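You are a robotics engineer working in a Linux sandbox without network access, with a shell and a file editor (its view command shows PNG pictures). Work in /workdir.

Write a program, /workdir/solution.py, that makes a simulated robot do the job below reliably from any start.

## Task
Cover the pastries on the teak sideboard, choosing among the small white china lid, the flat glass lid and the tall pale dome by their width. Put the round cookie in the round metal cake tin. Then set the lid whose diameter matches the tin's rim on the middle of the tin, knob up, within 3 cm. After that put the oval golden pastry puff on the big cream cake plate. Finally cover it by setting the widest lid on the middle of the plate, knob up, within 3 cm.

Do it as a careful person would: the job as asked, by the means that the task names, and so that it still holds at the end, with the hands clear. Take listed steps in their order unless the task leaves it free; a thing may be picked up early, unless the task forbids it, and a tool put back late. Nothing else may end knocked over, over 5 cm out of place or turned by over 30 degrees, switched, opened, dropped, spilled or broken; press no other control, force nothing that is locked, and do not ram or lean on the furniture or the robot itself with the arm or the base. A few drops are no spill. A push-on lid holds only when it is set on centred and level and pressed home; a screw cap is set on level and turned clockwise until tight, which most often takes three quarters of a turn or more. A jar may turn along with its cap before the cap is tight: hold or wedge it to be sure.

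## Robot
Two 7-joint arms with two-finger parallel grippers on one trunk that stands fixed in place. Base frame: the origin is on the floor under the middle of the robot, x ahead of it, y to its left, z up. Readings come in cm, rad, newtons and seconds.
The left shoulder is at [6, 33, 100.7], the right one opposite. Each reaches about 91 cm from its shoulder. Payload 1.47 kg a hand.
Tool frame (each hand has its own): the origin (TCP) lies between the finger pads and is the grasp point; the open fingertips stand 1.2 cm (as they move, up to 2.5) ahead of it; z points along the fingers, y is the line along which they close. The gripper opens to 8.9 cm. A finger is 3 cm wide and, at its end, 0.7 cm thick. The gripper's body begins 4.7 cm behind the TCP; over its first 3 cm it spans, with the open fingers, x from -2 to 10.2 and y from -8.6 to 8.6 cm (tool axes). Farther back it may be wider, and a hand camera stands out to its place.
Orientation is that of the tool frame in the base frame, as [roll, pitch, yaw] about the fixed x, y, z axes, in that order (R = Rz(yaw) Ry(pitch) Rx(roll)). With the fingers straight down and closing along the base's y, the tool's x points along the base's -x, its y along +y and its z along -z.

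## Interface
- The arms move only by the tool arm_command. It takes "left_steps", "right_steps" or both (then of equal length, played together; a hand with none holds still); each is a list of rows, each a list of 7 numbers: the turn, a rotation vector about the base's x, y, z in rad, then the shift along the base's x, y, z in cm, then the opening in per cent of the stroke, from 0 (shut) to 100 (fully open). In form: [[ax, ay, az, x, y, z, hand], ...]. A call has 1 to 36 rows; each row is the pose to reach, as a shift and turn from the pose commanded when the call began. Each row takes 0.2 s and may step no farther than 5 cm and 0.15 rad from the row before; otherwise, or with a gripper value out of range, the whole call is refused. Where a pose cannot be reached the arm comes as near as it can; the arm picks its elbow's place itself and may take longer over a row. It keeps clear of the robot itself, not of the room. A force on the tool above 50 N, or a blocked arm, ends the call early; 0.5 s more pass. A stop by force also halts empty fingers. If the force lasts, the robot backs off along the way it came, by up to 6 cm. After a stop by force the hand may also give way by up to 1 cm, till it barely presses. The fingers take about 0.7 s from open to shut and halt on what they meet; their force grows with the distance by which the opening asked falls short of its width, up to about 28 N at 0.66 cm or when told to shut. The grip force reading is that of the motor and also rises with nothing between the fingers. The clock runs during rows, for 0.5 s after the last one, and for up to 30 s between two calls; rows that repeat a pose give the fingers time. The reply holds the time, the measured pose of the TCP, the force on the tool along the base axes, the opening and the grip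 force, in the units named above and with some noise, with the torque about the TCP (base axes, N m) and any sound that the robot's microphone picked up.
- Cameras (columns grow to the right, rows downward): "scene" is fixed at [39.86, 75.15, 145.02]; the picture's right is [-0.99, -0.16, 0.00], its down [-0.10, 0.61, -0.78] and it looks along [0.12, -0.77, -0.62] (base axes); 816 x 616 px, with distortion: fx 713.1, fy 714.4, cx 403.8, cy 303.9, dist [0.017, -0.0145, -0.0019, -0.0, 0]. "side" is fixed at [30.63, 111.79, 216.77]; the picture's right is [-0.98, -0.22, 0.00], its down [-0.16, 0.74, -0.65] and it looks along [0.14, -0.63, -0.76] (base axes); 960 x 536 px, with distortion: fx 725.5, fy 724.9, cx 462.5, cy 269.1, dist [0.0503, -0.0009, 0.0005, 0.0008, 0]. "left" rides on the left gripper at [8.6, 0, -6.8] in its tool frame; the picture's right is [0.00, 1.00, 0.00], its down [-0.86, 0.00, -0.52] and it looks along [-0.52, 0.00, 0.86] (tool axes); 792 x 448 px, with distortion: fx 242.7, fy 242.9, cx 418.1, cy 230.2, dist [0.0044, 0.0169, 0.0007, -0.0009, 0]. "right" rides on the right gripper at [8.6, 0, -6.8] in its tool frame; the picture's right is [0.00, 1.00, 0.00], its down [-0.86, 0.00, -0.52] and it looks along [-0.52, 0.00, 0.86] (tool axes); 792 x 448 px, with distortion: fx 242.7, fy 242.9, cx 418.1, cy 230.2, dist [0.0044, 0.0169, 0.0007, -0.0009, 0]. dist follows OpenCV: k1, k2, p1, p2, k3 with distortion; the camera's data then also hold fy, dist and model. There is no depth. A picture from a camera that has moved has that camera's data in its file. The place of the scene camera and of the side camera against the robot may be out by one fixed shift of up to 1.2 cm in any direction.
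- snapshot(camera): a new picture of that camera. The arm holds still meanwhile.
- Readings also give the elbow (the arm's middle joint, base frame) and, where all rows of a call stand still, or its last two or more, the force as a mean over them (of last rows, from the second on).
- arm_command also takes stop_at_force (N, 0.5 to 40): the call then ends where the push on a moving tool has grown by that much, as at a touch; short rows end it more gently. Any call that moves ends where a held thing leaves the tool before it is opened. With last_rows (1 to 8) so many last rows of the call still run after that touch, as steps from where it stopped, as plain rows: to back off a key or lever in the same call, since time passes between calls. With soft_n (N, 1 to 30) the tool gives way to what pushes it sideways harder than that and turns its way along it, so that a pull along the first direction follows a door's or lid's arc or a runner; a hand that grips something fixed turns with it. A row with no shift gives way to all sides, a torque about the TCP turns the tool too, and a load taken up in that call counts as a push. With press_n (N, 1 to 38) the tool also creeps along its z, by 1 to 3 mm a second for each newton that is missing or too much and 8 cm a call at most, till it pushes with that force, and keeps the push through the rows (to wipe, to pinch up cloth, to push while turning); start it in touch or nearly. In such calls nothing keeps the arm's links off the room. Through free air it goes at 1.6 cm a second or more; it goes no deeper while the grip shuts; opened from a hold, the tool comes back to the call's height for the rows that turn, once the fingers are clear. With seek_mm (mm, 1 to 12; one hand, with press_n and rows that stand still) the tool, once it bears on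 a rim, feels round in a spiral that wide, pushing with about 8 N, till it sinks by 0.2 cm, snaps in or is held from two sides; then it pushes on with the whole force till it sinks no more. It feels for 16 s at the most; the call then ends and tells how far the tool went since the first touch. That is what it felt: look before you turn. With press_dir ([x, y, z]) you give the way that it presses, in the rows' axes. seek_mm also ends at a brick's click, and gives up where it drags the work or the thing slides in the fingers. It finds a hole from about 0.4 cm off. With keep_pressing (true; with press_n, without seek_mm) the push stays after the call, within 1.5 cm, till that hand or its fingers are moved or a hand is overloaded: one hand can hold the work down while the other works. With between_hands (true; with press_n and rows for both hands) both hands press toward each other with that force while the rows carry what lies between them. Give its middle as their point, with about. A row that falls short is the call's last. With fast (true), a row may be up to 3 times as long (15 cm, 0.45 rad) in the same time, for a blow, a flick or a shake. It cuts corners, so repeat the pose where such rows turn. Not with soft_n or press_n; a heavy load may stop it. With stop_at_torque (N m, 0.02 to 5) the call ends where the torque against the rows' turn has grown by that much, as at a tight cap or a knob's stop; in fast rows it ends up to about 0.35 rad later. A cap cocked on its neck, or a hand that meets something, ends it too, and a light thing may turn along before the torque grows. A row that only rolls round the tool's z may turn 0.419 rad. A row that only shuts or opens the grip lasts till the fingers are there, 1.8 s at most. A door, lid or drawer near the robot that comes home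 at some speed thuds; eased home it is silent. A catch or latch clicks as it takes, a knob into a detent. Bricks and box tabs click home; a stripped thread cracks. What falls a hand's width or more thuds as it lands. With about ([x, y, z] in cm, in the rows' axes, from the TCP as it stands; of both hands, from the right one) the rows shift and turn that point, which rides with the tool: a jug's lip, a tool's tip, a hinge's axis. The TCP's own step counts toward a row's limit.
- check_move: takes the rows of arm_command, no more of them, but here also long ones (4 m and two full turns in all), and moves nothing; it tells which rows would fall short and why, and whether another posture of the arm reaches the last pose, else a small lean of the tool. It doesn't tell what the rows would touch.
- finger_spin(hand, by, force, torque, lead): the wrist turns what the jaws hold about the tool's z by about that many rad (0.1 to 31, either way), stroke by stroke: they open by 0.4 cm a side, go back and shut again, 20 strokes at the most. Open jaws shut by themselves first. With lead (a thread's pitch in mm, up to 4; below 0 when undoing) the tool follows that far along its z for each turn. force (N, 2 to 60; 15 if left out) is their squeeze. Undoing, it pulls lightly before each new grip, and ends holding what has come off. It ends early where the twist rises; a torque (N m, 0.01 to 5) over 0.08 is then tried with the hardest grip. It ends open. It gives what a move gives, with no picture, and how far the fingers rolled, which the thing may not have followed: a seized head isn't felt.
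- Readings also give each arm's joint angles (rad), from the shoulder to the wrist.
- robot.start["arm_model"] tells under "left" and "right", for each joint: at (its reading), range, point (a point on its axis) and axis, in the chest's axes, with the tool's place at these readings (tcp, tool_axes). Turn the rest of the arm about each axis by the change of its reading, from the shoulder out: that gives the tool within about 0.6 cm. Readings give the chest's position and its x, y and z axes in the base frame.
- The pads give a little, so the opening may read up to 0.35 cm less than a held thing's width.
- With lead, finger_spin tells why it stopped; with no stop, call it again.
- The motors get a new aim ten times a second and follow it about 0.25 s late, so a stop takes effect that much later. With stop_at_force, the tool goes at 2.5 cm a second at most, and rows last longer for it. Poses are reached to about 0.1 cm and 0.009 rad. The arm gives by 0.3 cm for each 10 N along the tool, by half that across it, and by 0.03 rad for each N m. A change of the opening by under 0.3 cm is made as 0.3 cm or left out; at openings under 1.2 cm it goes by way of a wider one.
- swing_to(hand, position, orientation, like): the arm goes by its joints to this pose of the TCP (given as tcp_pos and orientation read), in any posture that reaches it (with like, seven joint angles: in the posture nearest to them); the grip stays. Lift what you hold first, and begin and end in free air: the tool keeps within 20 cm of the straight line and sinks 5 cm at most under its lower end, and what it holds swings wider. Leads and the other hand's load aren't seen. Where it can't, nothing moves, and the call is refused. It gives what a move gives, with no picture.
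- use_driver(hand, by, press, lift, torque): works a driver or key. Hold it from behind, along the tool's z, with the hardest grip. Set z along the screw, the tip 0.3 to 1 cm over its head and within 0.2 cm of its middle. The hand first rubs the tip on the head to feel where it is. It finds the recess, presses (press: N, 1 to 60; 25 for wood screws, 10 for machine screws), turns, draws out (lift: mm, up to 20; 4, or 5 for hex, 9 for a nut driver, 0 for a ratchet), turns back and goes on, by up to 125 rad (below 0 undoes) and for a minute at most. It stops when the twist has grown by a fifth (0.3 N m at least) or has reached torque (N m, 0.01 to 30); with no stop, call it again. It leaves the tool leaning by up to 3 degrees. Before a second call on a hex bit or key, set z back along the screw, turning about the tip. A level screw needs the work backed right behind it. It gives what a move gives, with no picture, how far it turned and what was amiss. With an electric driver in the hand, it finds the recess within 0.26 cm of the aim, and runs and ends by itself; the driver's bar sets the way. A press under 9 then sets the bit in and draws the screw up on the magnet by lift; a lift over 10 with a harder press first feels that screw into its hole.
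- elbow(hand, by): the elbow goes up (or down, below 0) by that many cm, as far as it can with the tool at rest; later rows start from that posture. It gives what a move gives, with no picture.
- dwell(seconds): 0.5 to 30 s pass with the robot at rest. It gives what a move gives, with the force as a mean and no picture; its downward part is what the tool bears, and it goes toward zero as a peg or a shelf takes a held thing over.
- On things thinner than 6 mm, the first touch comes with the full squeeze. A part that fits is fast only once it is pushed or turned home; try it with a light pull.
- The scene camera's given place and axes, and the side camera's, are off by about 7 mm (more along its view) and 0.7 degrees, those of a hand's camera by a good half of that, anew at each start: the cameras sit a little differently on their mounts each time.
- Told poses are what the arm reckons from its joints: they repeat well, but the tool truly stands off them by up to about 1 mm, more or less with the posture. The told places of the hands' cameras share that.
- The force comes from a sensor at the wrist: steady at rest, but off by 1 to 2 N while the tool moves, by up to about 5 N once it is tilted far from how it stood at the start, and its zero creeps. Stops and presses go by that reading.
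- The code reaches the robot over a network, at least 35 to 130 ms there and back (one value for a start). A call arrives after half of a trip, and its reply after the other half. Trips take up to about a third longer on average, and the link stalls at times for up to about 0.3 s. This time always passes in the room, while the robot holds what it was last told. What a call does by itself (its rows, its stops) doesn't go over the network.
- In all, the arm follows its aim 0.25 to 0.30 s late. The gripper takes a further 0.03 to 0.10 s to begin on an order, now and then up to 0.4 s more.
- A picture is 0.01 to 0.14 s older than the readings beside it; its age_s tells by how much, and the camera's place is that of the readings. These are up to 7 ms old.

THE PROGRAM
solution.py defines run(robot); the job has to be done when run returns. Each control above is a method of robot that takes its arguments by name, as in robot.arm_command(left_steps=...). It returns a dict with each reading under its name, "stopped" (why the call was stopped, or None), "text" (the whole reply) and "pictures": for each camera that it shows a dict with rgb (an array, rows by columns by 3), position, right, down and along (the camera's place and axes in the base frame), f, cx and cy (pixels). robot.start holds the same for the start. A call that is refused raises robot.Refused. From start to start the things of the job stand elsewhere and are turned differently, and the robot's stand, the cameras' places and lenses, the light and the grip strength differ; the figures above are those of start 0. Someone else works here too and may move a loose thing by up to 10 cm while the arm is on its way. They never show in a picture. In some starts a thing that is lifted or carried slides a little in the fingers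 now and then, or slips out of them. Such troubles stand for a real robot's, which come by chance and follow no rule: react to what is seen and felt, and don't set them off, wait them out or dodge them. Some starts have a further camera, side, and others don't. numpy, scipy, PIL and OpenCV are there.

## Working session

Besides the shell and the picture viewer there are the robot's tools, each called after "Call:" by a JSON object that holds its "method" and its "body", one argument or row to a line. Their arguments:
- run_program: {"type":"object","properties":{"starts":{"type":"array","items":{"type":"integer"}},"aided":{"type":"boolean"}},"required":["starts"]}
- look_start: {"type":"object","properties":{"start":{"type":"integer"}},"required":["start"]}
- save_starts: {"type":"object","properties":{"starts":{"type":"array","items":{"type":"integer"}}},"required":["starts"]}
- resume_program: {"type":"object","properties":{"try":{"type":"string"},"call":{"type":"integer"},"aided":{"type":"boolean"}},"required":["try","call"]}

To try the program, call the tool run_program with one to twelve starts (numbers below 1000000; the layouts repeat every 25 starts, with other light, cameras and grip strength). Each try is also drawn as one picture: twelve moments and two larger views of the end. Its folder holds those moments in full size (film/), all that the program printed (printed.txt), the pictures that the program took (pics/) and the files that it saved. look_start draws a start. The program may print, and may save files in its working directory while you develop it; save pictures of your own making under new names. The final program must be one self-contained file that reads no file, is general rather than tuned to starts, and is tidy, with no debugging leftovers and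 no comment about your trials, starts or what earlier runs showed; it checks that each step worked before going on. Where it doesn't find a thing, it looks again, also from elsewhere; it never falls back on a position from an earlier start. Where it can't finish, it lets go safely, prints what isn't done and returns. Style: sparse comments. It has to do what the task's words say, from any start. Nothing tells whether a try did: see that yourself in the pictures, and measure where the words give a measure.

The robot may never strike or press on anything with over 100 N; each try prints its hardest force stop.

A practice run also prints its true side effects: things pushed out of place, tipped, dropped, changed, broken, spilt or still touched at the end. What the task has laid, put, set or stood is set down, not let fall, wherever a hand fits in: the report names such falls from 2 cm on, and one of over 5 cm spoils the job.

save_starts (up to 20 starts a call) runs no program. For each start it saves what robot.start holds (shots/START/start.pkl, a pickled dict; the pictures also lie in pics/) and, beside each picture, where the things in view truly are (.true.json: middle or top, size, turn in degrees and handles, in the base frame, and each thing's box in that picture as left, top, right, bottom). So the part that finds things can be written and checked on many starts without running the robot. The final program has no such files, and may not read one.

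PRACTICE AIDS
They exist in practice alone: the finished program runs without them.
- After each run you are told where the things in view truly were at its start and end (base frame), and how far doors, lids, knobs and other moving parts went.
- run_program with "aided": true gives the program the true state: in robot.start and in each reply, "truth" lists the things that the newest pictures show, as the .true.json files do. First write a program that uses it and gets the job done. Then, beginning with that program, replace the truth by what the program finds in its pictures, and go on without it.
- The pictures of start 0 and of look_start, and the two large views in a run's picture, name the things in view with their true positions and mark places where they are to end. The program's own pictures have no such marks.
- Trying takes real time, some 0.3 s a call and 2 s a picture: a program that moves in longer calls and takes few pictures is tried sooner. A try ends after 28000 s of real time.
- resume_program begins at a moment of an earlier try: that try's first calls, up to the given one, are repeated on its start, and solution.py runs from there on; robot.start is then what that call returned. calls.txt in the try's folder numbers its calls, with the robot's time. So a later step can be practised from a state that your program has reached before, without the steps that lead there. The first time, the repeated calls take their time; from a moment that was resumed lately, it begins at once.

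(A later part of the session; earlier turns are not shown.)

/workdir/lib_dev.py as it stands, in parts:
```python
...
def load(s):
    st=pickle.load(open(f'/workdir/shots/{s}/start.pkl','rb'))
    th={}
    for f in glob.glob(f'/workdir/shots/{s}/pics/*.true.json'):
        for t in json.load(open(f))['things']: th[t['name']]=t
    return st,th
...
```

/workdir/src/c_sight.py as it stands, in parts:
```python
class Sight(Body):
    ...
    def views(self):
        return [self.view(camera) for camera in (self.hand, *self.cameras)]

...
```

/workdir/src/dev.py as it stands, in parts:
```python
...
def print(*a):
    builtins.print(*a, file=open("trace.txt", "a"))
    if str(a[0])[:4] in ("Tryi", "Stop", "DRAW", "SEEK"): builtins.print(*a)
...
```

Call:
{"method": "run_program", "body": {
  "starts": [101,102,104,108,109,111,115,122],
  "aided": true
}}

```text
start 101: the program ran to its end; ended at 154 s after 105 calls; force stops 0; side effects: none; picture: runs/016_start101/film.png
truly, at the start (base frame, cm): cashew cookie middle [51.4, -22.0, 83.4], turned 22.0 degrees; round cake tin middle [54.0, -5.0, 86.0], turned -90.0 degrees; glass pot lid middle [74.0, -4.0, 85.2], turned -90.0 degrees; curry puff middle [44.8, -25.1, 84.3], turned -87.0 degrees; cake plate middle [58.0, 20.0, 83.9], turned -90.0 degrees; cake dome middle [67.7, -24.0, 89.5], turned -90.0 degrees; china mug lid middle [47.0, 37.0, 84.5], turned -90.0 degrees; drinking glass middle [56.0, 45.0, 88.8], turned -90.0 degrees
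truly, at the end (base frame, cm): cashew cookie middle [54.0, -4.8, 83.7], turned 22.0 degrees; round cake tin middle [54.0, -5.0, 86.0], turned -90.0 degrees; glass pot lid middle [53.8, -4.9, 91.2], turned -89.0 degrees; cake plate middle [58.0, 20.0, 83.9], turned -90.0 degrees; cake dome middle [58.0, 20.1, 90.5], turned -90.0 degrees; big black oven door middle [43.0, -62.4, 103.1], turned to 0.0 degrees (shut 0.0, open 88.0); pink towel middle [51.4, -66.0, 117.3], its own corners [[40.9, -33.8, 103.7], [42.0, -100.9, 104.9], [72.2, -98.2, 113.3], [72.1, -34.3, 113.0]], 69% lying open; back blind slat middle [82.0, -2.8, 145.5], turned to 0.0 degrees (shut -2.0, open 70.0); back blind slat middle [82.0, 4.9, 145.5], turned to 0.0 degrees (shut -2.0, open 70.0)
truly, parts that move: big black oven door turns from 0 (shut) to 88 (open) degrees: 0 at the start, 0 to 0 on the way, 0 at the end; back blind slat turns from -2 (shut) to 70 (open) degrees: 0 at the start, 0 to 0 on the way, 0 at the end; back blind slat turns from -2 (shut) to 70 (open) degrees: 0 at the start, 0 to 0 on the way, 0 at the end; teak sideboard eighth door turns from 0 (shut) to 100 (open) degrees: 0 at the start, 0 to 0 on the way, 0 at the end; back blind slat turns from -2 (shut) to 70 (open) degrees: 0 at the start, 0 to 0 on the way, 0 at the end; back blind slat turns from -2 (shut) to 70 (open) degrees: 0 at the start, 0 to 0 on the way, 0 at the end; back blind slat turns from -2 (shut) to 70 (open) degrees: 0 at the start, 0 to 0 on the way, 0 at the end; back blind slat turns from -2 (shut) to 70 (open) degrees: 0 at the start, 0 to 0 on the way, 0 at the end

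start 102: the program ran to its end; ended at 140 s after 103 calls; force stops 0; side effects: none; picture: runs/016_start102/film.png
truly, at the start (base frame, cm): cashew cookie middle [59.6, -13.8, 83.4], turned 41.0 degrees; round cake tin middle [64.0, 0.0, 86.0], turned -90.0 degrees; glass pot lid middle [84.0, 1.0, 85.2], turned -90.0 degrees; curry puff middle [57.9, -24.6, 84.3], turned -164.0 degrees; cake plate middle [68.0, 25.0, 83.9], turned -90.0 degrees; cake dome middle [77.7, -19.0, 89.5], turned -90.0 degrees
truly, at the end (base frame, cm): cashew cookie middle [64.1, 0.1, 83.7], turned 33.0 degrees; round cake tin middle [64.0, 0.0, 86.0], turned -90.0 degrees; glass pot lid middle [63.9, 0.0, 91.2], turned -92.0 degrees; cake plate middle [68.0, 25.0, 83.9], turned -90.0 degrees; cake dome middle [68.0, 24.9, 90.5], turned -88.0 degrees; big black oven door middle [53.0, -57.4, 103.1], turned to 0.0 degrees (shut 0.0, open 88.0); pink towel middle [61.4, -61.0, 117.3], its own corners [[50.9, -28.8, 103.7], [52.0, -95.9, 104.9], [82.2, -93.3, 113.3], [82.1, -29.3, 113.0]], 69% lying open; back blind slat middle [92.0, 2.2, 145.5], turned to 0.0 degrees (shut -2.0, open 70.0); back blind slat middle [92.0, 9.9, 145.5], turned to 0.0 degrees (shut -2.0, open 70.0)
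truly, parts that move: big black oven door turns from 0 (shut) to 88 (open) degrees: 0 at the start, 0 to 0 on the way, 0 at the end; back blind slat turns from -2 (shut) to 70 (open) degrees: 0 at the start, 0 to 0 on the way, 0 at the end; back blind slat turns from -2 (shut) to 70 (open) degrees: 0 at the start, 0 to 0 on the way, 0 at the end; teak sideboard eighth door turns from 0 (shut) to 100 (open) degrees: 0 at the start, 0 to 0 on the way, 0 at the end; back blind slat turns from -2 (shut) to 70 (open) degrees: 0 at the start, 0 to 0 on the way, 0 at the end; back blind slat turns from -2 (shut) to 70 (open) degrees: 0 at the start, 0 to 0 on the way, 0 at the end; back blind slat turns from -2 (shut) to 70 (open) degrees: 0 at the start, 0 to 0 on the way, 0 at the end; back blind slat turns from -2 (shut) to 70 (open) degrees: 0 at the start, 0 to 0 on the way, 0 at the end

start 104: the program ran to its end; ended at 170 s after 120 calls; force stops 0; side effects: none; picture: runs/016_start104/film.png
truly, at the start (base frame, cm): cashew cookie middle [55.5, -15.0, 83.4], turned 9.0 degrees; round cake tin middle [59.0, 0.0, 86.0], turned -90.0 degrees; glass pot lid middle [79.0, 1.0, 85.2], turned -90.0 degrees; curry puff middle [56.5, -23.3, 84.3], turned 142.0 degrees; cake plate middle [63.0, 25.0, 83.9], turned -90.0 degrees; cake dome middle [72.7, -19.0, 89.5], turned -90.0 degrees; china mug lid middle [52.0, 42.0, 84.5], turned -90.0 degrees; drinking glass middle [61.0, 50.0, 88.8], turned -90.0 degrees; drinking glass middle [75.0, 42.0, 88.8], turned -90.0 degrees
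truly, at the end (base frame, cm): cashew cookie middle [59.0, 0.2, 83.7], turned -8.0 degrees; round cake tin middle [59.0, 0.0, 86.0], turned -90.0 degrees; glass pot lid middle [59.0, 0.2, 91.2], turned -90.0 degrees; cake plate middle [63.0, 25.0, 83.9], turned -90.0 degrees; cake dome middle [63.3, 25.1, 90.5], turned -89.0 degrees; big black oven door middle [48.0, -57.4, 103.1], turned to 0.0 degrees (shut 0.0, open 88.0); pink towel middle [56.4, -61.0, 117.3], its own corners [[45.9, -28.8, 103.7], [47.0, -95.9, 104.9], [77.2, -93.2, 113.3], [77.1, -29.3, 113.0]], 69% lying open; back blind slat middle [87.0, 2.2, 145.5], turned to 0.0 degrees (shut -2.0, open 70.0); back blind slat middle [87.0, 9.9, 145.5], turned to 0.0 degrees (shut -2.0, open 70.0)
truly, parts that move: big black oven door turns from 0 (shut) to 88 (open) degrees: 0 at the start, 0 to 0 on the way, 0 at the end; back blind slat turns from -2 (shut) to 70 (open) degrees: 0 at the start, 0 to 0 on the way, 0 at the end; back blind slat turns from -2 (shut) to 70 (open) degrees: 0 at the start, 0 to 0 on the way, 0 at the end; back blind slat turns from -2 (shut) to 70 (open) degrees: 0 at the start, 0 to 0 on the way, 0 at the end; teak sideboard eighth door turns from 0 (shut) to 100 (open) degrees: 0 at the start, 0 to 0 on the way, 0 at the end; back blind slat turns from -2 (shut) to 70 (open) degrees: 0 at the start, 0 to 0 on the way, 0 at the end; back blind slat turns from -2 (shut) to 70 (open) degrees: 0 at the start, 0 to 0 on the way, 0 at the end; back blind slat turns from -2 (shut) to 70 (open) degrees: 0 at the start, 0 to 0 on the way, 0 at the end
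Trying again: the puff slipped out

start 108: the program ran to its end; ended at 147 s after 108 calls; force stops 0; side effects: curry puff was dropped, not set down; curry puff was let fall 10 cm into its place; picture: runs/016_start108/film.png
truly, at the start (base frame, cm): cashew cookie middle [52.3, -13.9, 83.4], turned 170.0 degrees; round cake tin middle [59.0, 1.3, 86.0], turned 87.0 degrees; glass pot lid middle [79.0, 1.0, 85.2], turned -90.0 degrees; curry puff middle [50.2, -25.4, 84.3], turned 26.0 degrees; cake plate middle [63.0, 25.0, 83.9], turned -90.0 degrees; cake dome middle [72.7, -19.0, 89.5], turned -90.0 degrees; china mug lid middle [52.0, 42.0, 84.5], turned -90.0 degrees; big black oven door middle [48.0, -57.3, 103.1], turned to 0.0 degrees (shut 0.0, open 88.0)
truly, at the end (base frame, cm): cashew cookie middle [59.0, 1.5, 83.7], turned 168.0 degrees; round cake tin middle [59.0, 1.3, 86.0], turned 87.0 degrees; glass pot lid middle [59.0, 1.5, 91.2], turned -86.0 degrees; cake plate middle [63.0, 25.0, 83.9], turned -90.0 degrees; cake dome middle [63.3, 25.1, 90.5], turned -94.0 degrees; big black oven door middle [48.0, -57.3, 103.1], turned to 0.0 degrees (shut 0.0, open 88.0); pink towel middle [56.4, -61.0, 117.3], its own corners [[45.9, -28.8, 103.7], [47.1, -95.9, 104.9], [77.2, -93.2, 113.3], [77.1, -29.3, 113.0]], 69% lying open; back blind slat middle [87.0, 2.2, 145.5], turned to 0.0 degrees (shut -2.0, open 70.0); back blind slat middle [87.0, 9.9, 145.5], turned to 0.0 degrees (shut -2.0, open 70.0); back blind slat middle [87.0, -5.4, 145.5], turned to 0.0 degrees (shut -2.0, open 70.0)
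truly, parts that move: big black oven door turns from 0 (shut) to 88 (open) degrees: 0 at the start, 0 to 0 on the way, 0 at the end; back blind slat turns from -2 (shut) to 70 (open) degrees: 0 at the start, 0 to 0 on the way, 0 at the end; back blind slat turns from -2 (shut) to 70 (open) degrees: 0 at the start, 0 to 0 on the way, 0 at the end; teak sideboard eighth door turns from 0 (shut) to 100 (open) degrees: 0 at the start, 0 to 0 on the way, 0 at the end; back blind slat turns from -2 (shut) to 70 (open) degrees: 0 at the start, 0 to 0 on the way, 0 at the end; back blind slat turns from -2 (shut) to 70 (open) degrees: 0 at the start, 0 to 0 on the way, 0 at the end; back blind slat turns from -2 (shut) to 70 (open) degrees: 0 at the start, 0 to 0 on the way, 0 at the end; back blind slat turns from -2 (shut) to 70 (open) degrees: 0 at the start, 0 to 0 on the way, 0 at the end
Trying again: the puff slipped out

start 109: the program ran to its end; ended at 148 s after 103 calls; force stops 0; side effects: none; picture: runs/016_start109/film.png
truly, at the start (base frame, cm): cashew cookie middle [44.0, -22.6, 83.4], turned 88.0 degrees; round cake tin middle [54.0, -5.0, 86.0], turned -90.0 degrees; glass pot lid middle [74.0, -4.0, 85.2], turned -90.0 degrees; curry puff middle [52.7, -22.8, 84.3], turned 109.0 degrees; cake plate middle [58.0, 20.0, 83.9], turned -90.0 degrees; cake dome middle [67.7, -24.0, 89.5], turned -90.0 degrees; china mug lid middle [47.0, 37.0, 84.5], turned -90.0 degrees
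truly, at the end (base frame, cm): cashew cookie middle [53.8, -4.7, 83.7], turned 87.0 degrees; round cake tin middle [54.0, -5.0, 86.0], turned -90.0 degrees; glass pot lid middle [54.6, -4.8, 91.2], turned -91.0 degrees; cake plate middle [57.9, 20.1, 83.9], turned -89.0 degrees; cake dome middle [58.0, 20.2, 90.5], turned -90.0 degrees; big black oven door middle [43.0, -62.4, 103.1], turned to 0.0 degrees (shut 0.0, open 88.0); pink towel middle [51.4, -66.0, 117.3], its own corners [[40.9, -33.8, 103.7], [42.0, -100.9, 104.9], [72.2, -98.2, 113.3], [72.1, -34.3, 113.0]], 69% lying open; back blind slat middle [82.0, -2.8, 145.5], turned to 0.0 degrees (shut -2.0, open 70.0); back blind slat middle [82.0, 4.9, 145.5], turned to 0.0 degrees (shut -2.0, open 70.0)
truly, parts that move: big black oven door turns from 0 (shut) to 88 (open) degrees: 0 at the start, 0 to 0 on the way, 0 at the end; back blind slat turns from -2 (shut) to 70 (open) degrees: 0 at the start, 0 to 0 on the way, 0 at the end; back blind slat turns from -2 (shut) to 70 (open) degrees: 0 at the start, 0 to 0 on the way, 0 at the end; teak sideboard eighth door turns from 0 (shut) to 100 (open) degrees: 0 at the start, 0 to 0 on the way, 0 at the end; back blind slat turns from -2 (shut) to 70 (open) degrees: 0 at the start, 0 to 0 on the way, 0 at the end; back blind slat turns from -2 (shut) to 70 (open) degrees: 0 at the start, 0 to 0 on the way, 0 at the end; back blind slat turns from -2 (shut) to 70 (open) degrees: 0 at the start, 0 to 0 on the way, 0 at the end; back blind slat turns from -2 (shut) to 70 (open) degrees: 0 at the start, 0 to 0 on the way, 0 at the end

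start 111: the program ran to its end; ended at 154 s after 102 calls; force stops 0; side effects: none; picture: runs/016_start111/film.png
truly, at the start (base frame, cm): cashew cookie middle [62.9, -9.1, 83.4], turned -11.0 degrees; round cake tin middle [64.0, 5.0, 86.0], turned -90.0 degrees; glass pot lid middle [84.0, 6.0, 85.2], turned -90.0 degrees; curry puff middle [59.6, -18.7, 84.3], turned -156.0 degrees; cake plate middle [68.0, 30.0, 83.9], turned -90.0 degrees; cake dome middle [77.7, -14.0, 89.5], turned -90.0 degrees; big black oven door middle [53.0, -52.4, 103.1], turned to 0.0 degrees (shut 0.0, open 88.0); pink towel middle [61.4, -56.0, 117.3], its own corners [[51.2, -24.1, 103.6], [52.1, -90.9, 104.9], [82.2, -88.2, 113.3], [82.1, -24.3, 113.0]], 68% lying open; big black oven timer dial middle [51.8, -83.5, 95.4], turned to 0.0 degrees (shut 0.0, open 180.0); big black oven middle [69.4, -56.0, 101.2], turned -90.0 degrees
truly, at the end (base frame, cm): cashew cookie middle [64.0, 5.3, 83.7], turned -6.0 degrees; round cake tin middle [64.0, 5.0, 86.0], turned -90.0 degrees; glass pot lid middle [64.2, 5.1, 91.2], turned -94.0 degrees; cake plate middle [67.9, 30.2, 83.9], turned -90.0 degrees; cake dome middle [68.3, 29.9, 90.5], turned -90.0 degrees; big black oven door middle [53.0, -52.4, 103.1], turned to 0.0 degrees (shut 0.0, open 88.0); pink towel middle [61.4, -56.0, 117.3], its own corners [[51.2, -24.1, 103.6], [52.1, -90.9, 104.9], [82.2, -88.2, 113.3], [82.1, -24.3, 113.0]], 68% lying open; back blind slat middle [92.0, 7.2, 145.5], turned to 0.0 degrees (shut -2.0, open 70.0); back blind slat middle [92.0, 14.9, 145.5], turned to 0.0 degrees (shut -2.0, open 70.0)
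truly, parts that move: big black oven door turns from 0 (shut) to 88 (open) degrees: 0 at the start, 0 to 0 on the way, 0 at the end; big black oven timer dial turns from 0 (shut) to 180 (open) degrees: 0 at the start, 0 to 0 on the way, 0 at the end; back blind slat turns from -2 (shut) to 70 (open) degrees: 0 at the start, 0 to 0 on the way, 0 at the end; back blind slat turns from -2 (shut) to 70 (open) degrees: 0 at the start, 0 to 0 on the way, 0 at the end; teak sideboard eighth door turns from 0 (shut) to 100 (open) degrees: 0 at the start, 0 to 0 on the way, 0 at the end; back blind slat turns from -2 (shut) to 70 (open) degrees: 0 at the start, 0 to 0 on the way, 0 at the end; back blind slat turns from -2 (shut) to 70 (open) degrees: 0 at the start, 0 to 0 on the way, 0 at the end; back blind slat turns from -2 (shut) to 70 (open) degrees: 0 at the start, 0 to 0 on the way, 0 at the end

start 115: the program ran to its end; ended at 139 s after 103 calls; force stops 0; side effects: none; picture: runs/016_start115/film.png
truly, at the start (base frame, cm): cashew cookie middle [61.5, -14.7, 83.4], turned -56.0 degrees; round cake tin middle [64.0, 0.0, 86.0], turned -90.0 degrees; glass pot lid middle [84.0, 1.0, 85.2], turned -90.0 degrees; curry puff middle [55.5, -21.9, 84.3], turned 7.0 degrees; cake plate middle [68.0, 25.0, 83.9], turned -90.0 degrees; cake dome middle [77.7, -19.0, 89.5], turned -90.0 degrees
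truly, at the end (base frame, cm): cashew cookie middle [64.0, 0.1, 83.7], turned -54.0 degrees; round cake tin middle [64.0, 0.0, 86.0], turned -90.0 degrees; glass pot lid middle [64.0, 0.2, 91.2], turned -92.0 degrees; cake plate middle [68.0, 25.0, 83.9], turned -90.0 degrees; cake dome middle [67.9, 24.9, 90.5], turned -90.0 degrees; big black oven door middle [53.0, -57.3, 103.1], turned to 0.0 degrees (shut 0.0, open 88.0); pink towel middle [61.4, -61.0, 117.3], its own corners [[50.9, -28.8, 103.7], [52.1, -95.9, 104.9], [82.2, -93.2, 113.3], [82.1, -29.3, 113.0]], 69% lying open; back blind slat middle [92.0, 2.2, 145.5], turned to 0.0 degrees (shut -2.0, open 70.0); back blind slat middle [92.0, 9.9, 145.5], turned to 0.0 degrees (shut -2.0, open 70.0)
truly, parts that move: big black oven door turns from 0 (shut) to 88 (open) degrees: 0 at the start, 0 to 0 on the way, 0 at the end; back blind slat turns from -2 (shut) to 70 (open) degrees: 0 at the start, 0 to 0 on the way, 0 at the end; back blind slat turns from -2 (shut) to 70 (open) degrees: 0 at the start, 0 to 0 on the way, 0 at the end; teak sideboard eighth door turns from 0 (shut) to 100 (open) degrees: 0 at the start, 0 to 0 on the way, 0 at the end; back blind slat turns from -2 (shut) to 70 (open) degrees: 0 at the start, 0 to 0 on the way, 0 at the end; back blind slat turns from -2 (shut) to 70 (open) degrees: 0 at the start, 0 to 0 on the way, 0 at the end; back blind slat turns from -2 (shut) to 70 (open) degrees: 0 at the start, 0 to 0 on the way, 0 at the end; back blind slat turns from -2 (shut) to 70 (open) degrees: 0 at the start, 0 to 0 on the way, 0 at the end

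start 122: the program ran to its end; ended at 224 s after 149 calls; force stops 0; side effects: none; picture: runs/016_start122/film.png
truly, at the start (base frame, cm): cashew cookie middle [50.1, -14.8, 83.4], turned 79.0 degrees; round cake tin middle [59.0, 0.0, 86.0], turned -90.0 degrees; glass pot lid middle [79.0, 1.0, 85.2], turned -90.0 degrees; curry puff middle [57.9, -25.0, 84.3], turned -101.0 degrees; cake plate middle [63.0, 25.0, 83.9], turned -90.0 degrees; cake dome middle [72.7, -19.0, 89.5], turned -90.0 degrees; china mug lid middle [52.0, 42.0, 84.5], turned -90.0 degrees
truly, at the end (base frame, cm): cashew cookie middle [58.9, -0.1, 83.7], turned 78.0 degrees; round cake tin middle [59.0, -0.2, 86.0], turned -90.0 degrees; glass pot lid middle [58.8, 0.0, 91.2], turned -112.0 degrees; cake plate middle [62.9, 25.1, 83.9], turned -89.0 degrees; cake dome middle [62.9, 25.0, 90.5], turned -88.0 degrees; big black oven door middle [48.0, -57.4, 103.1], turned to 0.0 degrees (shut 0.0, open 88.0); pink towel middle [56.4, -61.0, 117.3], its own corners [[46.1, -29.0, 103.6], [47.1, -95.9, 104.9], [77.2, -93.3, 113.3], [77.1, -29.3, 113.0]], 68% lying open; back blind slat middle [87.0, 2.2, 145.5], turned to 0.0 degrees (shut -2.0, open 70.0); back blind slat middle [87.0, 9.9, 145.5], turned to 0.0 degrees (shut -2.0, open 70.0)
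truly, parts that move: big black oven door turns from 0 (shut) to 88 (open) degrees: 0 at the start, 0 to 0 on the way, 0 at the end; back blind slat turns from -2 (shut) to 70 (open) degrees: 0 at the start, 0 to 0 on the way, 0 at the end; back blind slat turns from -2 (shut) to 70 (open) degrees: 0 at the start, 0 to 0 on the way, 0 at the end; teak sideboard eighth door turns from 0 (shut) to 100 (open) degrees: 0 at the start, 0 to 0 on the way, 0 at the end; back blind slat turns from -2 (shut) to 70 (open) degrees: 0 at the start, 0 to 0 on the way, 0 at the end; back blind slat turns from -2 (shut) to 70 (open) degrees: 0 at the start, 0 to 0 on the way, 0 at the end; back blind slat turns from -2 (shut) to 70 (open) degrees: 0 at the start, 0 to 0 on the way, 0 at the end; back blind slat turns from -2 (shut) to 70 (open) degrees: 0 at the start, 0 to 0 on the way, 0 at the end
Trying again: the glass lid slipped out
Trying again: stopped in row 2 (right hand): the held thing left the tool; the commanded pose is now the measured one
```

```bash
cd /workdir; for s in 108 104; do echo == $s; sed -n '/^PLAN puff/,/^PLAN dome/p' runs/016_start$s/trace.txt | grep -v "FIT \(dome\|glass\|plate\)" | cut -c1-150; done; echo; sed -n '/^PLAN glass/,$p' runs/016_start122/trace.txt | grep -v "FIT \(dome\|cookie\|plate\|tin\)"| cut -c1-150 | head -90
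```

```text
== 108
PLAN puff left cost 25.0 hd -57 tilt 36 roll -4 swing 2 short 0.0 aside [ 1.4  -0.02] span 6.8 skew -87 V [3.4 5.  3.4 7.3] H 94.8 cpu 0.45
PLAN puff right cost 52.4 hd -62 tilt 38 roll -14 swing 96 short 0.3 aside [0.5  1.47] span 6.8 skew 88 V [3.4 5.  3.4 7.3] H 94.8 cpu 0.51
PLAN    binds miss 3.17 @ 0 of 16
#53 79.2 l n9 [ 50.18 -21.29  94.75] [ -4.  36. -57.] F[0.4, 0.6, 0.5] gap 8.44 0.0N  
   FIT puff v1 #54 0.89 (was 0.33) [ 50.3 -25.2  83. ] yaw 25 lean [0. 0.] moved 0.5 err 0.2 tilt 0 cpu 0.0
#55 83.0 l n2 [ 49.73 -23.86  88.48] [ -4.  37. -57.] F[-0.1, 0.4, -0.1] gap 8.44 0.1N  
   FIT puff v1 #56 0.79 (was 0.77) [ 50.24 -25.2   83.  ] yaw 25 lean [0. 0.] moved 0.1 err 0.2 tilt 0 cpu 0.0
#57 85.2 l n7 [ 50.2  -24.98  85.86] [ -4.  37. -57.] F[0.2, -0.3, 0.7] gap 8.44 0.2N  
   FIT puff v1 #58 0.65 (was 0.58) [ 50.17 -25.23  83.  ] yaw 24 lean [0. 0.] moved 0.1 err 0.2 tilt 0 cpu 0.0
#59 86.6 l n1 [ 50.17 -24.97  85.89] [ -4.  37. -57.] F[-0.1, 0.3, 0.6] gap 6.64 3.6N  
#60 87.6 l n1 [ 50.21 -24.99  85.93] [ -4.  37. -57.] F[0.0, 0.2, 2.4] gap 6.44 10.2N  
#61 89.1 l n2 [ 50.13 -24.92  86.8 ] [ -4.  36. -57.] F[-0.3, 0.4, -0.9] gap 6.44 9.3N  
#62 92.4 l n13 [ 53.92 -17.3   97.73] [ -5.  36. -57.] F[0.1, 0.3, -0.6] gap 6.4 7.5N  
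#66 97.5 l n18 [63.25 25.53 97.6 ] [ -5.  37. -56.] F[-0.2, 0.2, -0.3] gap 6.04 0.0N in row 18 (left hand): the held thing left the tool; the commande
#67 98.3 l n1 [63.26 25.51 97.6 ] [ -5.  37. -56.] F[-0.1, 0.1, -0.4] gap 5.72 0.1N  
#68 99.1 l n1 [63.25 25.51 97.6 ] [ -5.  37. -56.] F[-0.1, 0.1, -0.3] gap 5.44 0.0N  
#69 99.9 l n1 [63.25 25.51 97.6 ] [ -5.  37. -56.] F[-0.1, 0.0, -0.3] gap 5.12 0.1N  
#70 100.7 l n1 [63.25 25.51 97.6 ] [ -5.  37. -56.] F[-0.3, 0.2, -0.3] gap 4.72 0.0N  
#71 101.5 l n1 [63.25 25.51 97.6 ] [ -5.  37. -56.] F[-0.1, 0.2, -0.3] gap 4.44 0.1N  
#72 102.8 l n1 [63.25 25.51 97.6 ] [ -5.  37. -56.] F[-0.1, 0.1, -0.2] gap 4.04 0.0N  
#73 104.2 l n1 [63.25 25.51 97.6 ] [ -5.  37. -56.] F[-0.2, 0.1, -0.2] gap 3.72 0.1N  
#74 105.5 l n1 [63.25 25.51 97.6 ] [ -5.  37. -56.] F[-0.1, 0.1, -0.3] gap 3.32 0.0N  
#75 106.3 l n1 [63.25 25.51 97.6 ] [ -5.  37. -56.] F[-0.1, 0.1, -0.2] gap 3.04 0.1N  
#76 107.1 l n1 [63.25 25.51 97.6 ] [ -5.  37. -56.] F[-0.2, 0.1, -0.4] gap 2.64 0.0N  
Trying again: the puff slipped out
#77 108.1 l n1 [63.25 25.51 97.6 ] [ -5.  37. -56.] F[-0.1, 0.1, -0.2] gap 4.84 0.1N  
#78 109.3 l n3 [ 61.9   28.19 106.53] [ -5.  37. -56.] F[0.4, 0.3, -0.8] gap 4.84 0.0N  
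   FIT puff v3 #81 1.06 (was 0.22) [65.14 26.81 84.1 ] yaw 38 lean [0. 0.] moved 10.9 err 0.5 tilt 0 cpu 1.0
PLAN dome left cost 0.1 hd -56 tilt 47 roll 0 swing 1 short 0.0 aside [ 0.36 -0.06] span 2.4 skew -56 V [-5.   0.9 -3.9  1.4] H 94.8 cpu 0.45
== 104
PLAN puff left cost 9.5 hd -38 tilt 26 roll -1 swing 39 short 0.0 aside [0.04 1.23] span 3.8 skew 1 V [-0.1  4.6 -0.1  5.5] H 94.8 cpu 0.42
#53 81.2 l n8 [ 53.97 -20.    95.42] [ -1.  26. -38.] F[-0.1, -0.4, -0.5] gap 5.56 0.0N  
   FIT puff v1 #54 0.92 (was 0.88) [ 56.31 -23.28  83.  ] yaw 141 lean [0. 0.] moved 0.1 err 0.2 tilt 0 cpu 0.0
#55 85.2 l n3 [ 55.21 -22.28  88.82] [ -1.  26. -38.] F[0.0, 0.0, 0.2] gap 5.56 0.1N  
   FIT puff v1 #56 0.90 (was 0.86) [ 56.33 -23.34  83.  ] yaw 142 lean [0. 0.] moved 0.1 err 0.2 tilt 0 cpu 0.0
#57 87.5 l n7 [ 55.94 -23.01  86.12] [ -1.  26. -38.] F[0.1, -0.2, -0.2] gap 5.56 0.1N  
   FIT puff v1 #58 0.80 (was 0.78) [ 56.32 -23.3   83.  ] yaw 142 lean [0. 0.] moved 0.0 err 0.2 tilt 0 cpu 0.0
#59 88.8 l n1 [ 55.96 -23.02  86.14] [ -1.  26. -38.] F[-0.3, 0.0, 0.3] gap 3.64 5.4N  
#60 89.9 l n2 [ 55.96 -22.97  87.12] [ -1.  26. -38.] F[-0.2, 0.0, -0.5] gap 3.64 4.5N  
#61 92.3 l n10 [ 55.8  -17.44  97.9 ] [ -1.  26. -38.] F[-0.1, 0.1, -0.3] gap 3.4 0.1N in row 10 (left hand): the held thing left the tool; the comman
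#62 93.7 l n1 [ 55.8  -17.44  97.91] [ -1.  26. -38.] F[0.0, 0.1, 0.0] gap 3.08 0.1N  
#63 95.0 l n1 [ 55.8  -17.44  97.91] [ -1.  26. -38.] F[0.1, 0.2, -0.1] gap 2.8 0.0N  
#64 96.4 l n1 [ 55.8  -17.44  97.91] [ -1.  26. -38.] F[0.3, 0.3, 0.0] gap 2.48 0.0N  
Trying again: the puff slipped out
#65 97.7 l n1 [ 55.8  -17.44  97.91] [ -1.  26. -38.] F[0.0, 0.1, -0.1] gap 4.8 0.1N  
#66 98.9 l n3 [ 54.08 -15.97 107.33] [ -1.  26. -38.] F[0.4, 0.0, 0.1] gap 4.8 0.1N  
   FIT puff v3 #69 1.50 (was 0.00) [ 57.95 -17.81  83.  ] yaw 147 lean [0. 0.] moved 12.0 err 0.2 tilt 0 cpu 0.9
PLAN puff left cost 12.8 hd -34 tilt 25 roll 9 swing -8 short 0.0 aside [-1.16  0.48] span 3.8 skew -1 V [-4.4  1.3 -4.4  1.3] H 94.8 cpu 0.41
PLAN puff right cost 48.9 hd -34 tilt 35 roll -9 swing 75 short 0.0 aside [0.59 3.07] span 3.8 skew -1 V [-4.4  1.3 -4.4  1.3] H 94.8 cpu 0.47
PLAN    binds s2:0.7@2/b31 s9:1.0@2/b5 s13:1.0@3/b5 s15:1.2@2/b0 miss 0.04 @ 8 of 16
#70 103.2 l n5 [ 53.57 -16.61  95.72] [  9.  25. -34.] F[-0.4, 0.3, -0.3] gap 5.4 0.0N  
   FIT puff v1 #71 0.92 (was 0.91) [ 57.97 -17.84  83.  ] yaw 147 lean [0. 0.] moved 0.0 err 0.1 tilt 0 cpu 0.0
#72 107.7 l n3 [ 56.45 -17.64  89.14] [  9.  26. -34.] F[0.1, 0.3, 0.3] gap 5.4 0.0N  
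   FIT puff v1 #73 0.91 (was 0.90) [ 57.97 -17.81  83.  ] yaw 146 lean [0. 0.] moved 0.0 err 0.1 tilt 0 cpu 0.0
#74 110.0 l n7 [ 57.4  -17.94  86.35] [  9.  25. -34.] F[-0.2, 0.1, 0.1] gap 5.4 0.0N  
   FIT puff v1 #75 0.86 (was 0.86) [ 57.95 -17.82  83.  ] yaw 147 lean [0. 0.] moved 0.0 err 0.2 tilt 0 cpu 0.0
#76 111.3 l n1 [ 57.35 -17.85  86.41] [  9.  25. -34.] F[-0.5, 0.3, 0.3] gap 3.68 2.9N  
#77 112.9 l n1 [ 57.34 -17.89  86.43] [  9.  25. -34.] F[-0.1, 0.0, 0.1] gap 3.56 11.2N  
#78 113.9 l n2 [ 57.34 -17.81  87.42] [  9.  25. -34.] F[0.2, 0.2, 0.0] gap 3.56 11.1N  
#79 116.8 l n11 [ 53.07 -17.14  98.12] [ 10.  26. -34.] F[-0.2, -0.4, -0.5] gap 3.56 11.1N  
#83 122.1 l n18 [62.54 25.13 98.18] [  9.  25. -42.] F[-0.4, 0.0, -0.4] gap 3.52 10.4N  
#87 127.0 l n18 [62.5  25.14 89.25] [  9.  25. -42.] F[-0.1, 0.0, -0.1] gap 3.52 10.6N  
#88 129.4 l n10 [62.54 25.1  87.42] [  9.  25. -42.] F[-0.3, 0.1, 0.3] gap 3.52 10.6N in row 9 (left hand): the force on the tool changed by as much a
#89 130.4 l n1 [62.54 25.09 87.41] [  9.  25. -42.] F[-0.4, 0.0, 0.2] gap 4.84 0.1N  
#90 131.8 l n3 [60.48 25.95 96.91] [  9.  25. -42.] F[0.0, -0.1, 0.0] gap 4.84 0.1N  
   FIT puff v3 #93 1.07 (was 0.99) [63.04 24.89 84.1 ] yaw 143 lean [0. 0.] moved 0.2 err 0.3 tilt 0 cpu 0.8
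PLAN dome left cost 0.2 hd -43 tilt 44 roll 0 swing 1 short 0.0 aside [-0.08 -0.38] span 2.4 skew -43 V [-4.4 -0.1 -2.8  0.8] H 94.8 cpu 0.44

PLAN glass lid left cost 10.7 hd -9 tilt 46 roll 0 swing -5 short 0.0 aside [0.15 0.38] span 3.5 skew -9 V [-0.8  5.  -7.7 18. ] H 91.4 cpu 0.33
#30 51.9 l n9 [74.16  2.08 96.6 ] [-0. 46. -9.] F[0.8, -0.2, -1.3] gap 6.05 0.1N  
   FIT glass lid v1 #31 0.67 (was 0.64) [78.97  0.9  83.  ] yaw 0 lean [0. 0.] moved 0.1 err 0.1 tilt 0 cpu 0.0
#32 56.2 l n2 [76.92  1.34 90.62] [-0. 46. -9.] F[1.0, -0.1, -1.1] gap 6.05 0.1N  
   FIT glass lid v1 #33 0.65 (was 0.61) [78.97  0.83 83.  ] yaw 0 lean [0. 0.] moved 0.1 err 0.2 tilt 0 cpu 0.0
#34 58.5 l n7 [78.32  0.86 88.39] [  0.  46. -10.] F[0.7, -0.2, -1.2] gap 6.05 0.0N  
   FIT glass lid v1 #35 0.54 (was 0.52) [78.9  0.9 83. ] yaw 0 lean [0. 0.] moved 0.1 err 0.1 tilt 0 cpu 0.3
#36 60.9 l n1 [78.31  0.89 88.39] [  0.  46. -10.] F[0.8, -0.3, -0.9] gap 3.53 26.4N  
#37 62.1 l n2 [78.29  0.91 89.3 ] [-0. 46. -9.] F[0.9, 0.1, -3.8] gap 3.53 25.8N  
#38 66.6 l n19 [70.53 18.94 96.74] [ 0. 46. -9.] F[1.0, 0.1, -3.9] gap 3.44 26.3N  
#42 70.0 l n9 [59.55  2.23 96.74] [ -0.  46. -13.] F[0.8, -0.1, -1.2] gap 0.0 21.4N in row 9 (left hand): the held thing left the tool; the commanded 
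Trying again: the glass lid slipped out
#43 71.3 l n1 [59.55  2.21 96.75] [ -0.  46. -13.] F[1.0, 0.1, -1.2] gap 5.53 0.1N  
#44 72.7 l n3 [ 56.08   3.17 105.16] [ -1.  46. -13.] F[0.8, 0.1, -1.6] gap 5.53 0.1N  
   FIT glass lid v3 #47 1.07 (was 0.00) [65.34 16.74 84.1 ] yaw 0 lean [0. 0.] moved 17.2 err 0.6 tilt 6 cpu 0.7
PLAN glass lid left cost 1.8 hd -21 tilt 44 roll 0 swing -1 short 0.0 aside [0.01 0.27] span 3.5 skew -21 V [3.8 5.  3.8 4.9] H 91.4 cpu 0.29
#48 76.8 l n6 [60.83 18.7  97.67] [  0.  44. -21.] F[1.1, -0.2, -1.4] gap 5.92 0.0N  
   FIT glass lid v1 #49 0.50 (was 0.38) [65.53 16.57 84.1 ] yaw 0 lean [0. 0.] moved 0.3 err 0.6 tilt 6 cpu 0.3
#50 80.9 l n2 [63.62 17.15 91.98] [  0.  43. -21.] F[1.0, 0.0, -1.1] gap 5.92 0.0N  
   FIT glass lid v1 #51 0.43 (was 0.43) [65.34 16.5  84.1 ] yaw 0 lean [0. 0.] moved 0.2 err 0.6 tilt 6 cpu 0.3
#52 83.5 l n7 [64.76 16.81 89.46] [ -0.  44. -20.] F[1.0, 0.0, -1.3] gap 5.92 0.1N  
   FIT glass lid v1 #53 0.37 (was 0.37) [65.35 16.49 84.1 ] yaw 0 lean [0. 0.] moved 0.0 err 0.6 tilt 6 cpu 0.4
#54 86.0 l n1 [64.77 16.84 89.5 ] [ -0.  44. -20.] F[0.9, 0.1, -1.2] gap 3.64 26.1N  
#55 87.1 l n2 [64.68 16.69 90.39] [  0.  44. -21.] F[1.2, 0.1, -3.6] gap 3.64 26.0N  
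#56 89.8 l n10 [69.12 21.78 96.83] [ -0.  44. -20.] F[1.2, 0.0, -3.7] gap 3.6 24.6N  
#60 93.6 l n10 [58.23  0.23 96.72] [ -0.  44. -21.] F[0.8, -0.2, -3.8] gap 3.6 24.9N  
#64 95.7 l n2 [58.22  0.28 96.1 ] [ -0.  44. -21.] F[1.0, 0.1, -3.6] gap 3.6 25.2N  
#65 98.5 l n10 [58.22  0.26 93.94] [  1.  44. -22.] F[1.1, 0.0, -3.7] gap 3.6 25.0N in row 10 (left hand): the force on the tool changed by as much as
#66 99.8 l n1 [58.21  0.24 93.97] [  0.  44. -21.] F[1.0, 0.0, -1.2] gap 5.6 0.0N  
#67 101.1 l n3 [ 55.01   1.5  102.6 ] [  0.  44. -21.] F[1.1, 0.2, -0.9] gap 5.6 0.0N  
   FIT glass lid v3 #70 1.15 (was 1.14) [58.8  -0.01 89.  ] yaw 0 lean [0. 0.] moved 0.4 err 0.0 tilt 0 cpu 1.0
PLAN puff left cost 3998.7 hd -96 tilt 57 roll 9 swing 80 short 0.0 aside [0.47 1.15] span 3.9 skew 9 V [-1.7  1.9 -1.8  7. ] H 94.8 cpu 0.46
PLAN    binds s9:-2.5@2/b29 s13:-3.6@2/b29 s14:-2.1@3/b29 s15:-5.4@2/b5 miss 6.66 @ 2 of 15
PLAN puff right cost 76.9 hd -36 tilt 44 roll -12 swing 61 short 0.4 aside [1.33 4.94] span 6.5 skew 69 V [-1.7  1.9 -1.8  7. ] H 94.8 cpu 0.51
PLAN    binds s2:0.4@2/b29 s15:0.1@2/b5 miss 0.02 @ 11 of 16
PLAN puff left cost 3826.9 hd -102 tilt 57 roll 14 swing 45 short 0.0 aside [-0.41 -1.24] span 3.8 skew 3 V [-1.7  1.9 -1.8  7. ] H 94.8 cpu 1.48
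PLAN    binds s9:-2.5@1/b29 s13:-3.8@1/b29 s14:-2.1@2/b29 s15:-5.3@1/b5 miss 6.48 @ 1 of 14
PLAN puff right cost 85.0 hd -39 tilt 45 roll -11 swing 59 short 0.0 aside [0.36 2.11] span 6.4 skew 67 V [-1.7  1.9 -1.8  7. ] H 94.8 cpu 1.54
PLAN    binds s2:0.5@2/b29 s15:-0.0@2/b5 miss 0.05 @ 8 of 16
#71 110.7 l n15 [ 28.13  35.49 113.37] [  0.  20. -21.] F[0.6, 0.2, 0.0] gap 5.6 0.0N  
#72 114.6 r n15 [ 37.74 -12.67 106.75] [-4. 22. 58.] F[0.5, 0.5, 0.6] gap 8.08 0.2N  
#73 118.3 r n15 [ 56.75 -16.13  94.48] [-12.  44. -36.] F[0.7, -1.2, 0.2] gap 8.08 0.0N  
   FIT puff v1 #74 0.91 (was 0.85) [ 58.09 -25.07  83.  ] yaw 78 lean [0. 0.] moved 0.1 err 0.2 tilt 0 cpu 0.0
#75 123.4 r n3 [ 57.21 -23.53  88.61] [-12.  44. -36.] F[0.7, -1.5, 0.6] gap 8.08 0.0N  
   FIT puff v1 #76 0.83 (was 0.80) [ 58.05 -25.01  83.  ] yaw 78 lean [0. 0.] moved 0.1 err 0.2 tilt 0 cpu 0.0
#77 125.8 r n7 [ 58.03 -24.48  86.23] [-12.  44. -36.] F[0.7, -1.3, 0.6] gap 8.08 0.1N  
   FIT puff v1 #78 0.29 (was 0.12) [ 58.15 -25.94  83.  ] yaw 106 lean [0. 0.] moved 0.9 err 1.0 tilt 0 cpu 0.1
#79 127.3 r n1 [ 58.04 -24.5   86.24] [-12.  44. -36.] F[0.6, -1.3, 0.2] gap 6.19 0.1N  
#80 128.3 r n1 [ 58.04 -24.51  86.25] [-12.  44. -36.] F[0.5, -1.2, 0.7] gap 5.92 0.1N  
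#81 129.3 r n1 [ 58.04 -24.49  86.27] [-12.  44. -36.] F[0.5, -1.2, 1.4] gap 5.44 1.0N  
#82 130.4 r n1 [ 58.02 -24.48  86.31] [-12.  44. -36.] F[0.4, -1.4, 1.6] gap 5.24 2.5N  
#83 131.6 r n1 [ 58.01 -24.46  86.34] [-12.  44. -36.] F[0.1, -1.2, 1.5] gap 5.08 7.4N  
#84 132.6 r n2 [ 58.05 -24.65  87.23] [-12.  44. -36.] F[0.6, -1.3, 0.1] gap 4.72 0.3N in row 2 (right hand): the held thing left the tool; the comman
#85 133.5 r n1 [ 58.05 -24.64  87.23] [-12.  44. -36.] F[0.4, -1.3, 0.1] gap 4.39 0.6N  
#86 135.0 r n1 [ 58.04 -24.63  87.26] [-12.  44. -36.] F[0.0, -1.0, 0.8] gap 4.25 2.4N  
#87 136.1 r n1 [ 58.03 -24.6   87.29] [-12.  44. -36.] F[0.1, -0.8, 2.1] gap 4.03 9.0N  
Trying again: stopped in row 2 (right hand): the held thing left the tool; the commanded pose is now the measured one
#88 137.1 r n1 [ 58.05 -24.51  87.9 ] [-12.  44. -36.] F[0.4, -1.5, 0.1] gap 3.53 0.3N in row 1 (right hand): the held thing left the tool; the comman
#89 138.0 r n1 [ 58.06 -24.53  88.04] [-12.  44. -36.] F[0.3, -1.3, 0.2] gap 3.8 0.1N  
#90 139.1 r n1 [ 58.06 -24.53  88.04] [-12.  44. -36.] F[0.1, -1.4, 0.3] gap 4.81 0.0N  
#91 140.4 r n3 [ 55.93 -21.65  96.62] [-12.  44. -36.] F[0.3, -1.5, 0.5] gap 4.81 0.0N  
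   FIT puff v3 #94 1.12 (was 0.49) [ 58.34 -25.21  83.  ] yaw 96 lean [0. 0.] moved 1.8 err 0.3 tilt 0 cpu 0.8
PLAN puff right cost 77.9 hd -19 tilt 57 roll -13 swing 50 short 0.0 aside [0.52 2.39] span 6.4 skew 65 V [-3.4  3.8 -3.2  7.5] H 94.8 cpu 0.42
PLAN    binds s1:0.8@2/b15 s2:0.8@2/b31 s15:0.6@2/b0 miss 0.04 @ 9 of 15
PLAN puff left cost 57.2 hd -20 tilt 41 roll -9 swing 58 short 0.0 aside [-3.24  0.01] span 6.3 skew 63 V [-3.4  3.8 -3.2  7.5] H 94.8 cpu 0.47
PLAN    binds s1:0.1@2/b15 s15:0.8@2/b0 miss 0.05 @ 14 of 16
PLAN puff right cost 64.9 hd -73 tilt 54 roll 14 swing 61 short 0.1 aside [0.31 0.47] span 3.9 skew 10 V [-3.4  3.8 -3.2  7.5] H 94.8 cpu 1.37
PLAN    binds s2:1.2@2/b32 s15:0.0@2/b5 miss 0.04 @ 9 of 15
PLAN puff left cost 54.8 hd -18 tilt 39 roll -12 swing 81 short 0.2 aside [-0.25  0.99] span 6.4 skew 66 V [-3.4  3.8 -3.2  7.5] H 94.8 cpu 1.41
PLAN    binds s1:0.1@2/b15 s15:0.8@2/b0 miss 0.04 @ 10 of 16
#95 150.0 r n16 [ 27.33 -35.15 112.71] [ -0.   5. -39.] F[0.2, -0.5, 0.3] gap 4.81 0.2N  
#96 154.8 l n20 [ 54.78 -21.49  94.78] [-12.  39. -18.] F[1.1, -0.3, -0.1] gap 7.99 0.1N  
   FIT puff v1 #97 0.90 (was 0.53) [ 58.12 -25.48  83.  ] yaw 97 lean [0. 0.] moved 0.4 err 0.1 tilt 0 cpu 0.0
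#98 158.7 l n2 [ 56.9  -24.33  88.87] [-12.  39. -17.] F[1.1, -0.1, -1.0] gap 7.99 0.1N  
   FIT puff v1 #99 0.89 (was 0.88) [ 58.15 -25.5   83.  ] yaw 99 lean [0. 0.] moved 0.0 err 0.1 tilt 0 cpu 0.0
#100 161.0 l n7 [ 58.07 -24.88  86.32] [-12.  39. -17.] F[1.3, 2.4, 0.3] gap 7.99 0.1N  
   FIT puff v1 #101 0.27 (was 0.09) [ 60.05 -23.78  83.  ] yaw -16 lean [0. 0.] moved 2.6 err 2.5 tilt 0 cpu 0.2
#102 162.5 l n1 [ 58.01 -25.02  86.24] [-12.  39. -18.] F[0.7, 0.1, -0.9] gap 6.08 0.1N  
#103 164.0 l n1 [ 58.02 -25.    86.24] [-12.  39. -18.] F[0.7, 0.1, -0.9] gap 5.8 0.1N  
#104 164.9 l n1 [ 58.01 -25.01  86.26] [-12.  39. -18.] F[0.7, -0.1, -0.8] gap 5.4 0.2N  
#105 166.3 l n1 [ 57.98 -24.92  86.18] [-12.  39. -18.] F[0.9, 0.2, -1.0] gap 5.08 0.1N in row 1 (left hand): the held thing left the tool; the comman
#106 167.2 l n1 [ 58.02 -24.93  86.23] [-12.  39. -18.] F[0.7, -0.1, -0.4] gap 4.84 2.8N  
#107 168.9 l n1 [ 58.02 -24.93  86.23] [-12.  39. -17.] F[1.1, 0.0, 1.6] gap 4.72 8.3N  
#108 170.2 l n3 [ 57.92 -25.    87.27] [-12.  39. -18.] F[0.8, -0.1, -1.4] gap 4.68 7.5N  
#109 173.3 l n12 [ 55.19 -17.33  98.08] [-11.  39. -18.] F[0.8, 0.0, -1.4] gap 4.68 6.9N  
#113 178.3 l n18 [62.17 24.82 98.11] [-12.  39.  64.] F[0.0, -0.9, -0.7] gap 4.68 6.8N  
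#117 183.3 l n18 [62.27 24.85 89.21] [-12.  39.  64.] F[0.1, -0.2, 0.7] gap 3.4 0.1N in row 18 (left hand): the held thing left the tool; the commande
#118 184.4 l n1 [62.25 24.82 89.21] [-12.  39.  64.] F[0.0, -0.5, -0.2] gap 4.81 0.0N  
#119 185.7 l n3 [59.97 22.59 98.04] [-12.  39.  64.] F[0.0, -0.4, -0.3] gap 4.81 0.0N  
   FIT puff v3 #122 1.15 (was 0.62) [62.21 25.39 84.1 ] yaw 32 lean [0. 0.] moved 2.0 err 0.3 tilt 0 cpu 0.8
```

```bash
cd /workdir; python - <<'EOF'
import pickle,glob,os
L=pickle.load(open('runs/016_start122/views.pkl','rb')); F=sorted(glob.glob('runs/016_start122/pics/*.png')); n0=4
for l,f in zip(L[n0:],F[n0:]):
    if 70<l['n']<123 and l['cam'] in('left','right'): t=l['truth']['curry puff']; print(l['n'],os.path.basename(f),t['centre'],t['yaw'],t['tilt'],t['size'])
EOF
cat mont.py
```

```text
74 088_right.png [57.9, -25.0, 84.3] -101.0 0 [6.8, 3.8, 2.5]
76 090_right.png [57.9, -25.0, 84.3] -101.0 0 [6.8, 3.8, 2.5]
78 093_right.png [57.9, -25.0, 84.3] -101.0 0 [6.8, 3.8, 2.5]
92 109_right.png [58.1, -25.4, 84.3] -83.0 0 [6.8, 3.8, 2.5]
97 115_left.png [58.1, -25.4, 84.3] -83.0 0 [6.8, 3.8, 2.5]
99 118_left.png [58.1, -25.4, 84.3] -83.0 0 [6.8, 3.8, 2.5]
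101 120_left.png [58.1, -25.4, 84.3] -83.0 0 [6.8, 3.8, 2.5]
110 130_left.png [55.6, -17.8, 96.1] -63.0 1 [6.8, 3.8, 2.5]
114 134_left.png [62.8, 25.2, 96.1] 18.0 1 [6.8, 3.8, 2.5]
120 140_left.png [62.3, 25.3, 85.1] 34.0 0 [6.8, 3.8, 2.5]
import sys,cv2,numpy as np
out=sys.argv[1]; cols=int(sys.argv[2]); sc=float(sys.argv[3]); fs=sys.argv[4:]
ims=[cv2.imread(f) for f in fs]; 
ims=[cv2.resize(i,None,fx=sc,fy=sc,interpolation=cv2.INTER_AREA) for i in ims]
H=max(i.shape[0] for i in ims); W=max(i.shape[1] for i in ims)
rows=(len(ims)+cols-1)//cols; o=np.zeros((rows*H,cols*W,3),np.uint8)
for k,(i,f) in enumerate(zip(ims,fs)):
    cv2.putText(i,'/'.join(f.split('/')[-3::2]),(3,12),0,.4,(0,255,0),1); o[k//cols*H:k//cols*H+i.shape[0],k%cols*W:k%cols*W+i.shape[1]]=i
cv2.imwrite(out,o)
```

```bash
cd /workdir; P=runs/016_start122/pics; python mont.py m.png 2 0.8 $P/090_right.png $P/093_right.png $P/120_left.png $P/130_left.png
```

```text
(no output)
```

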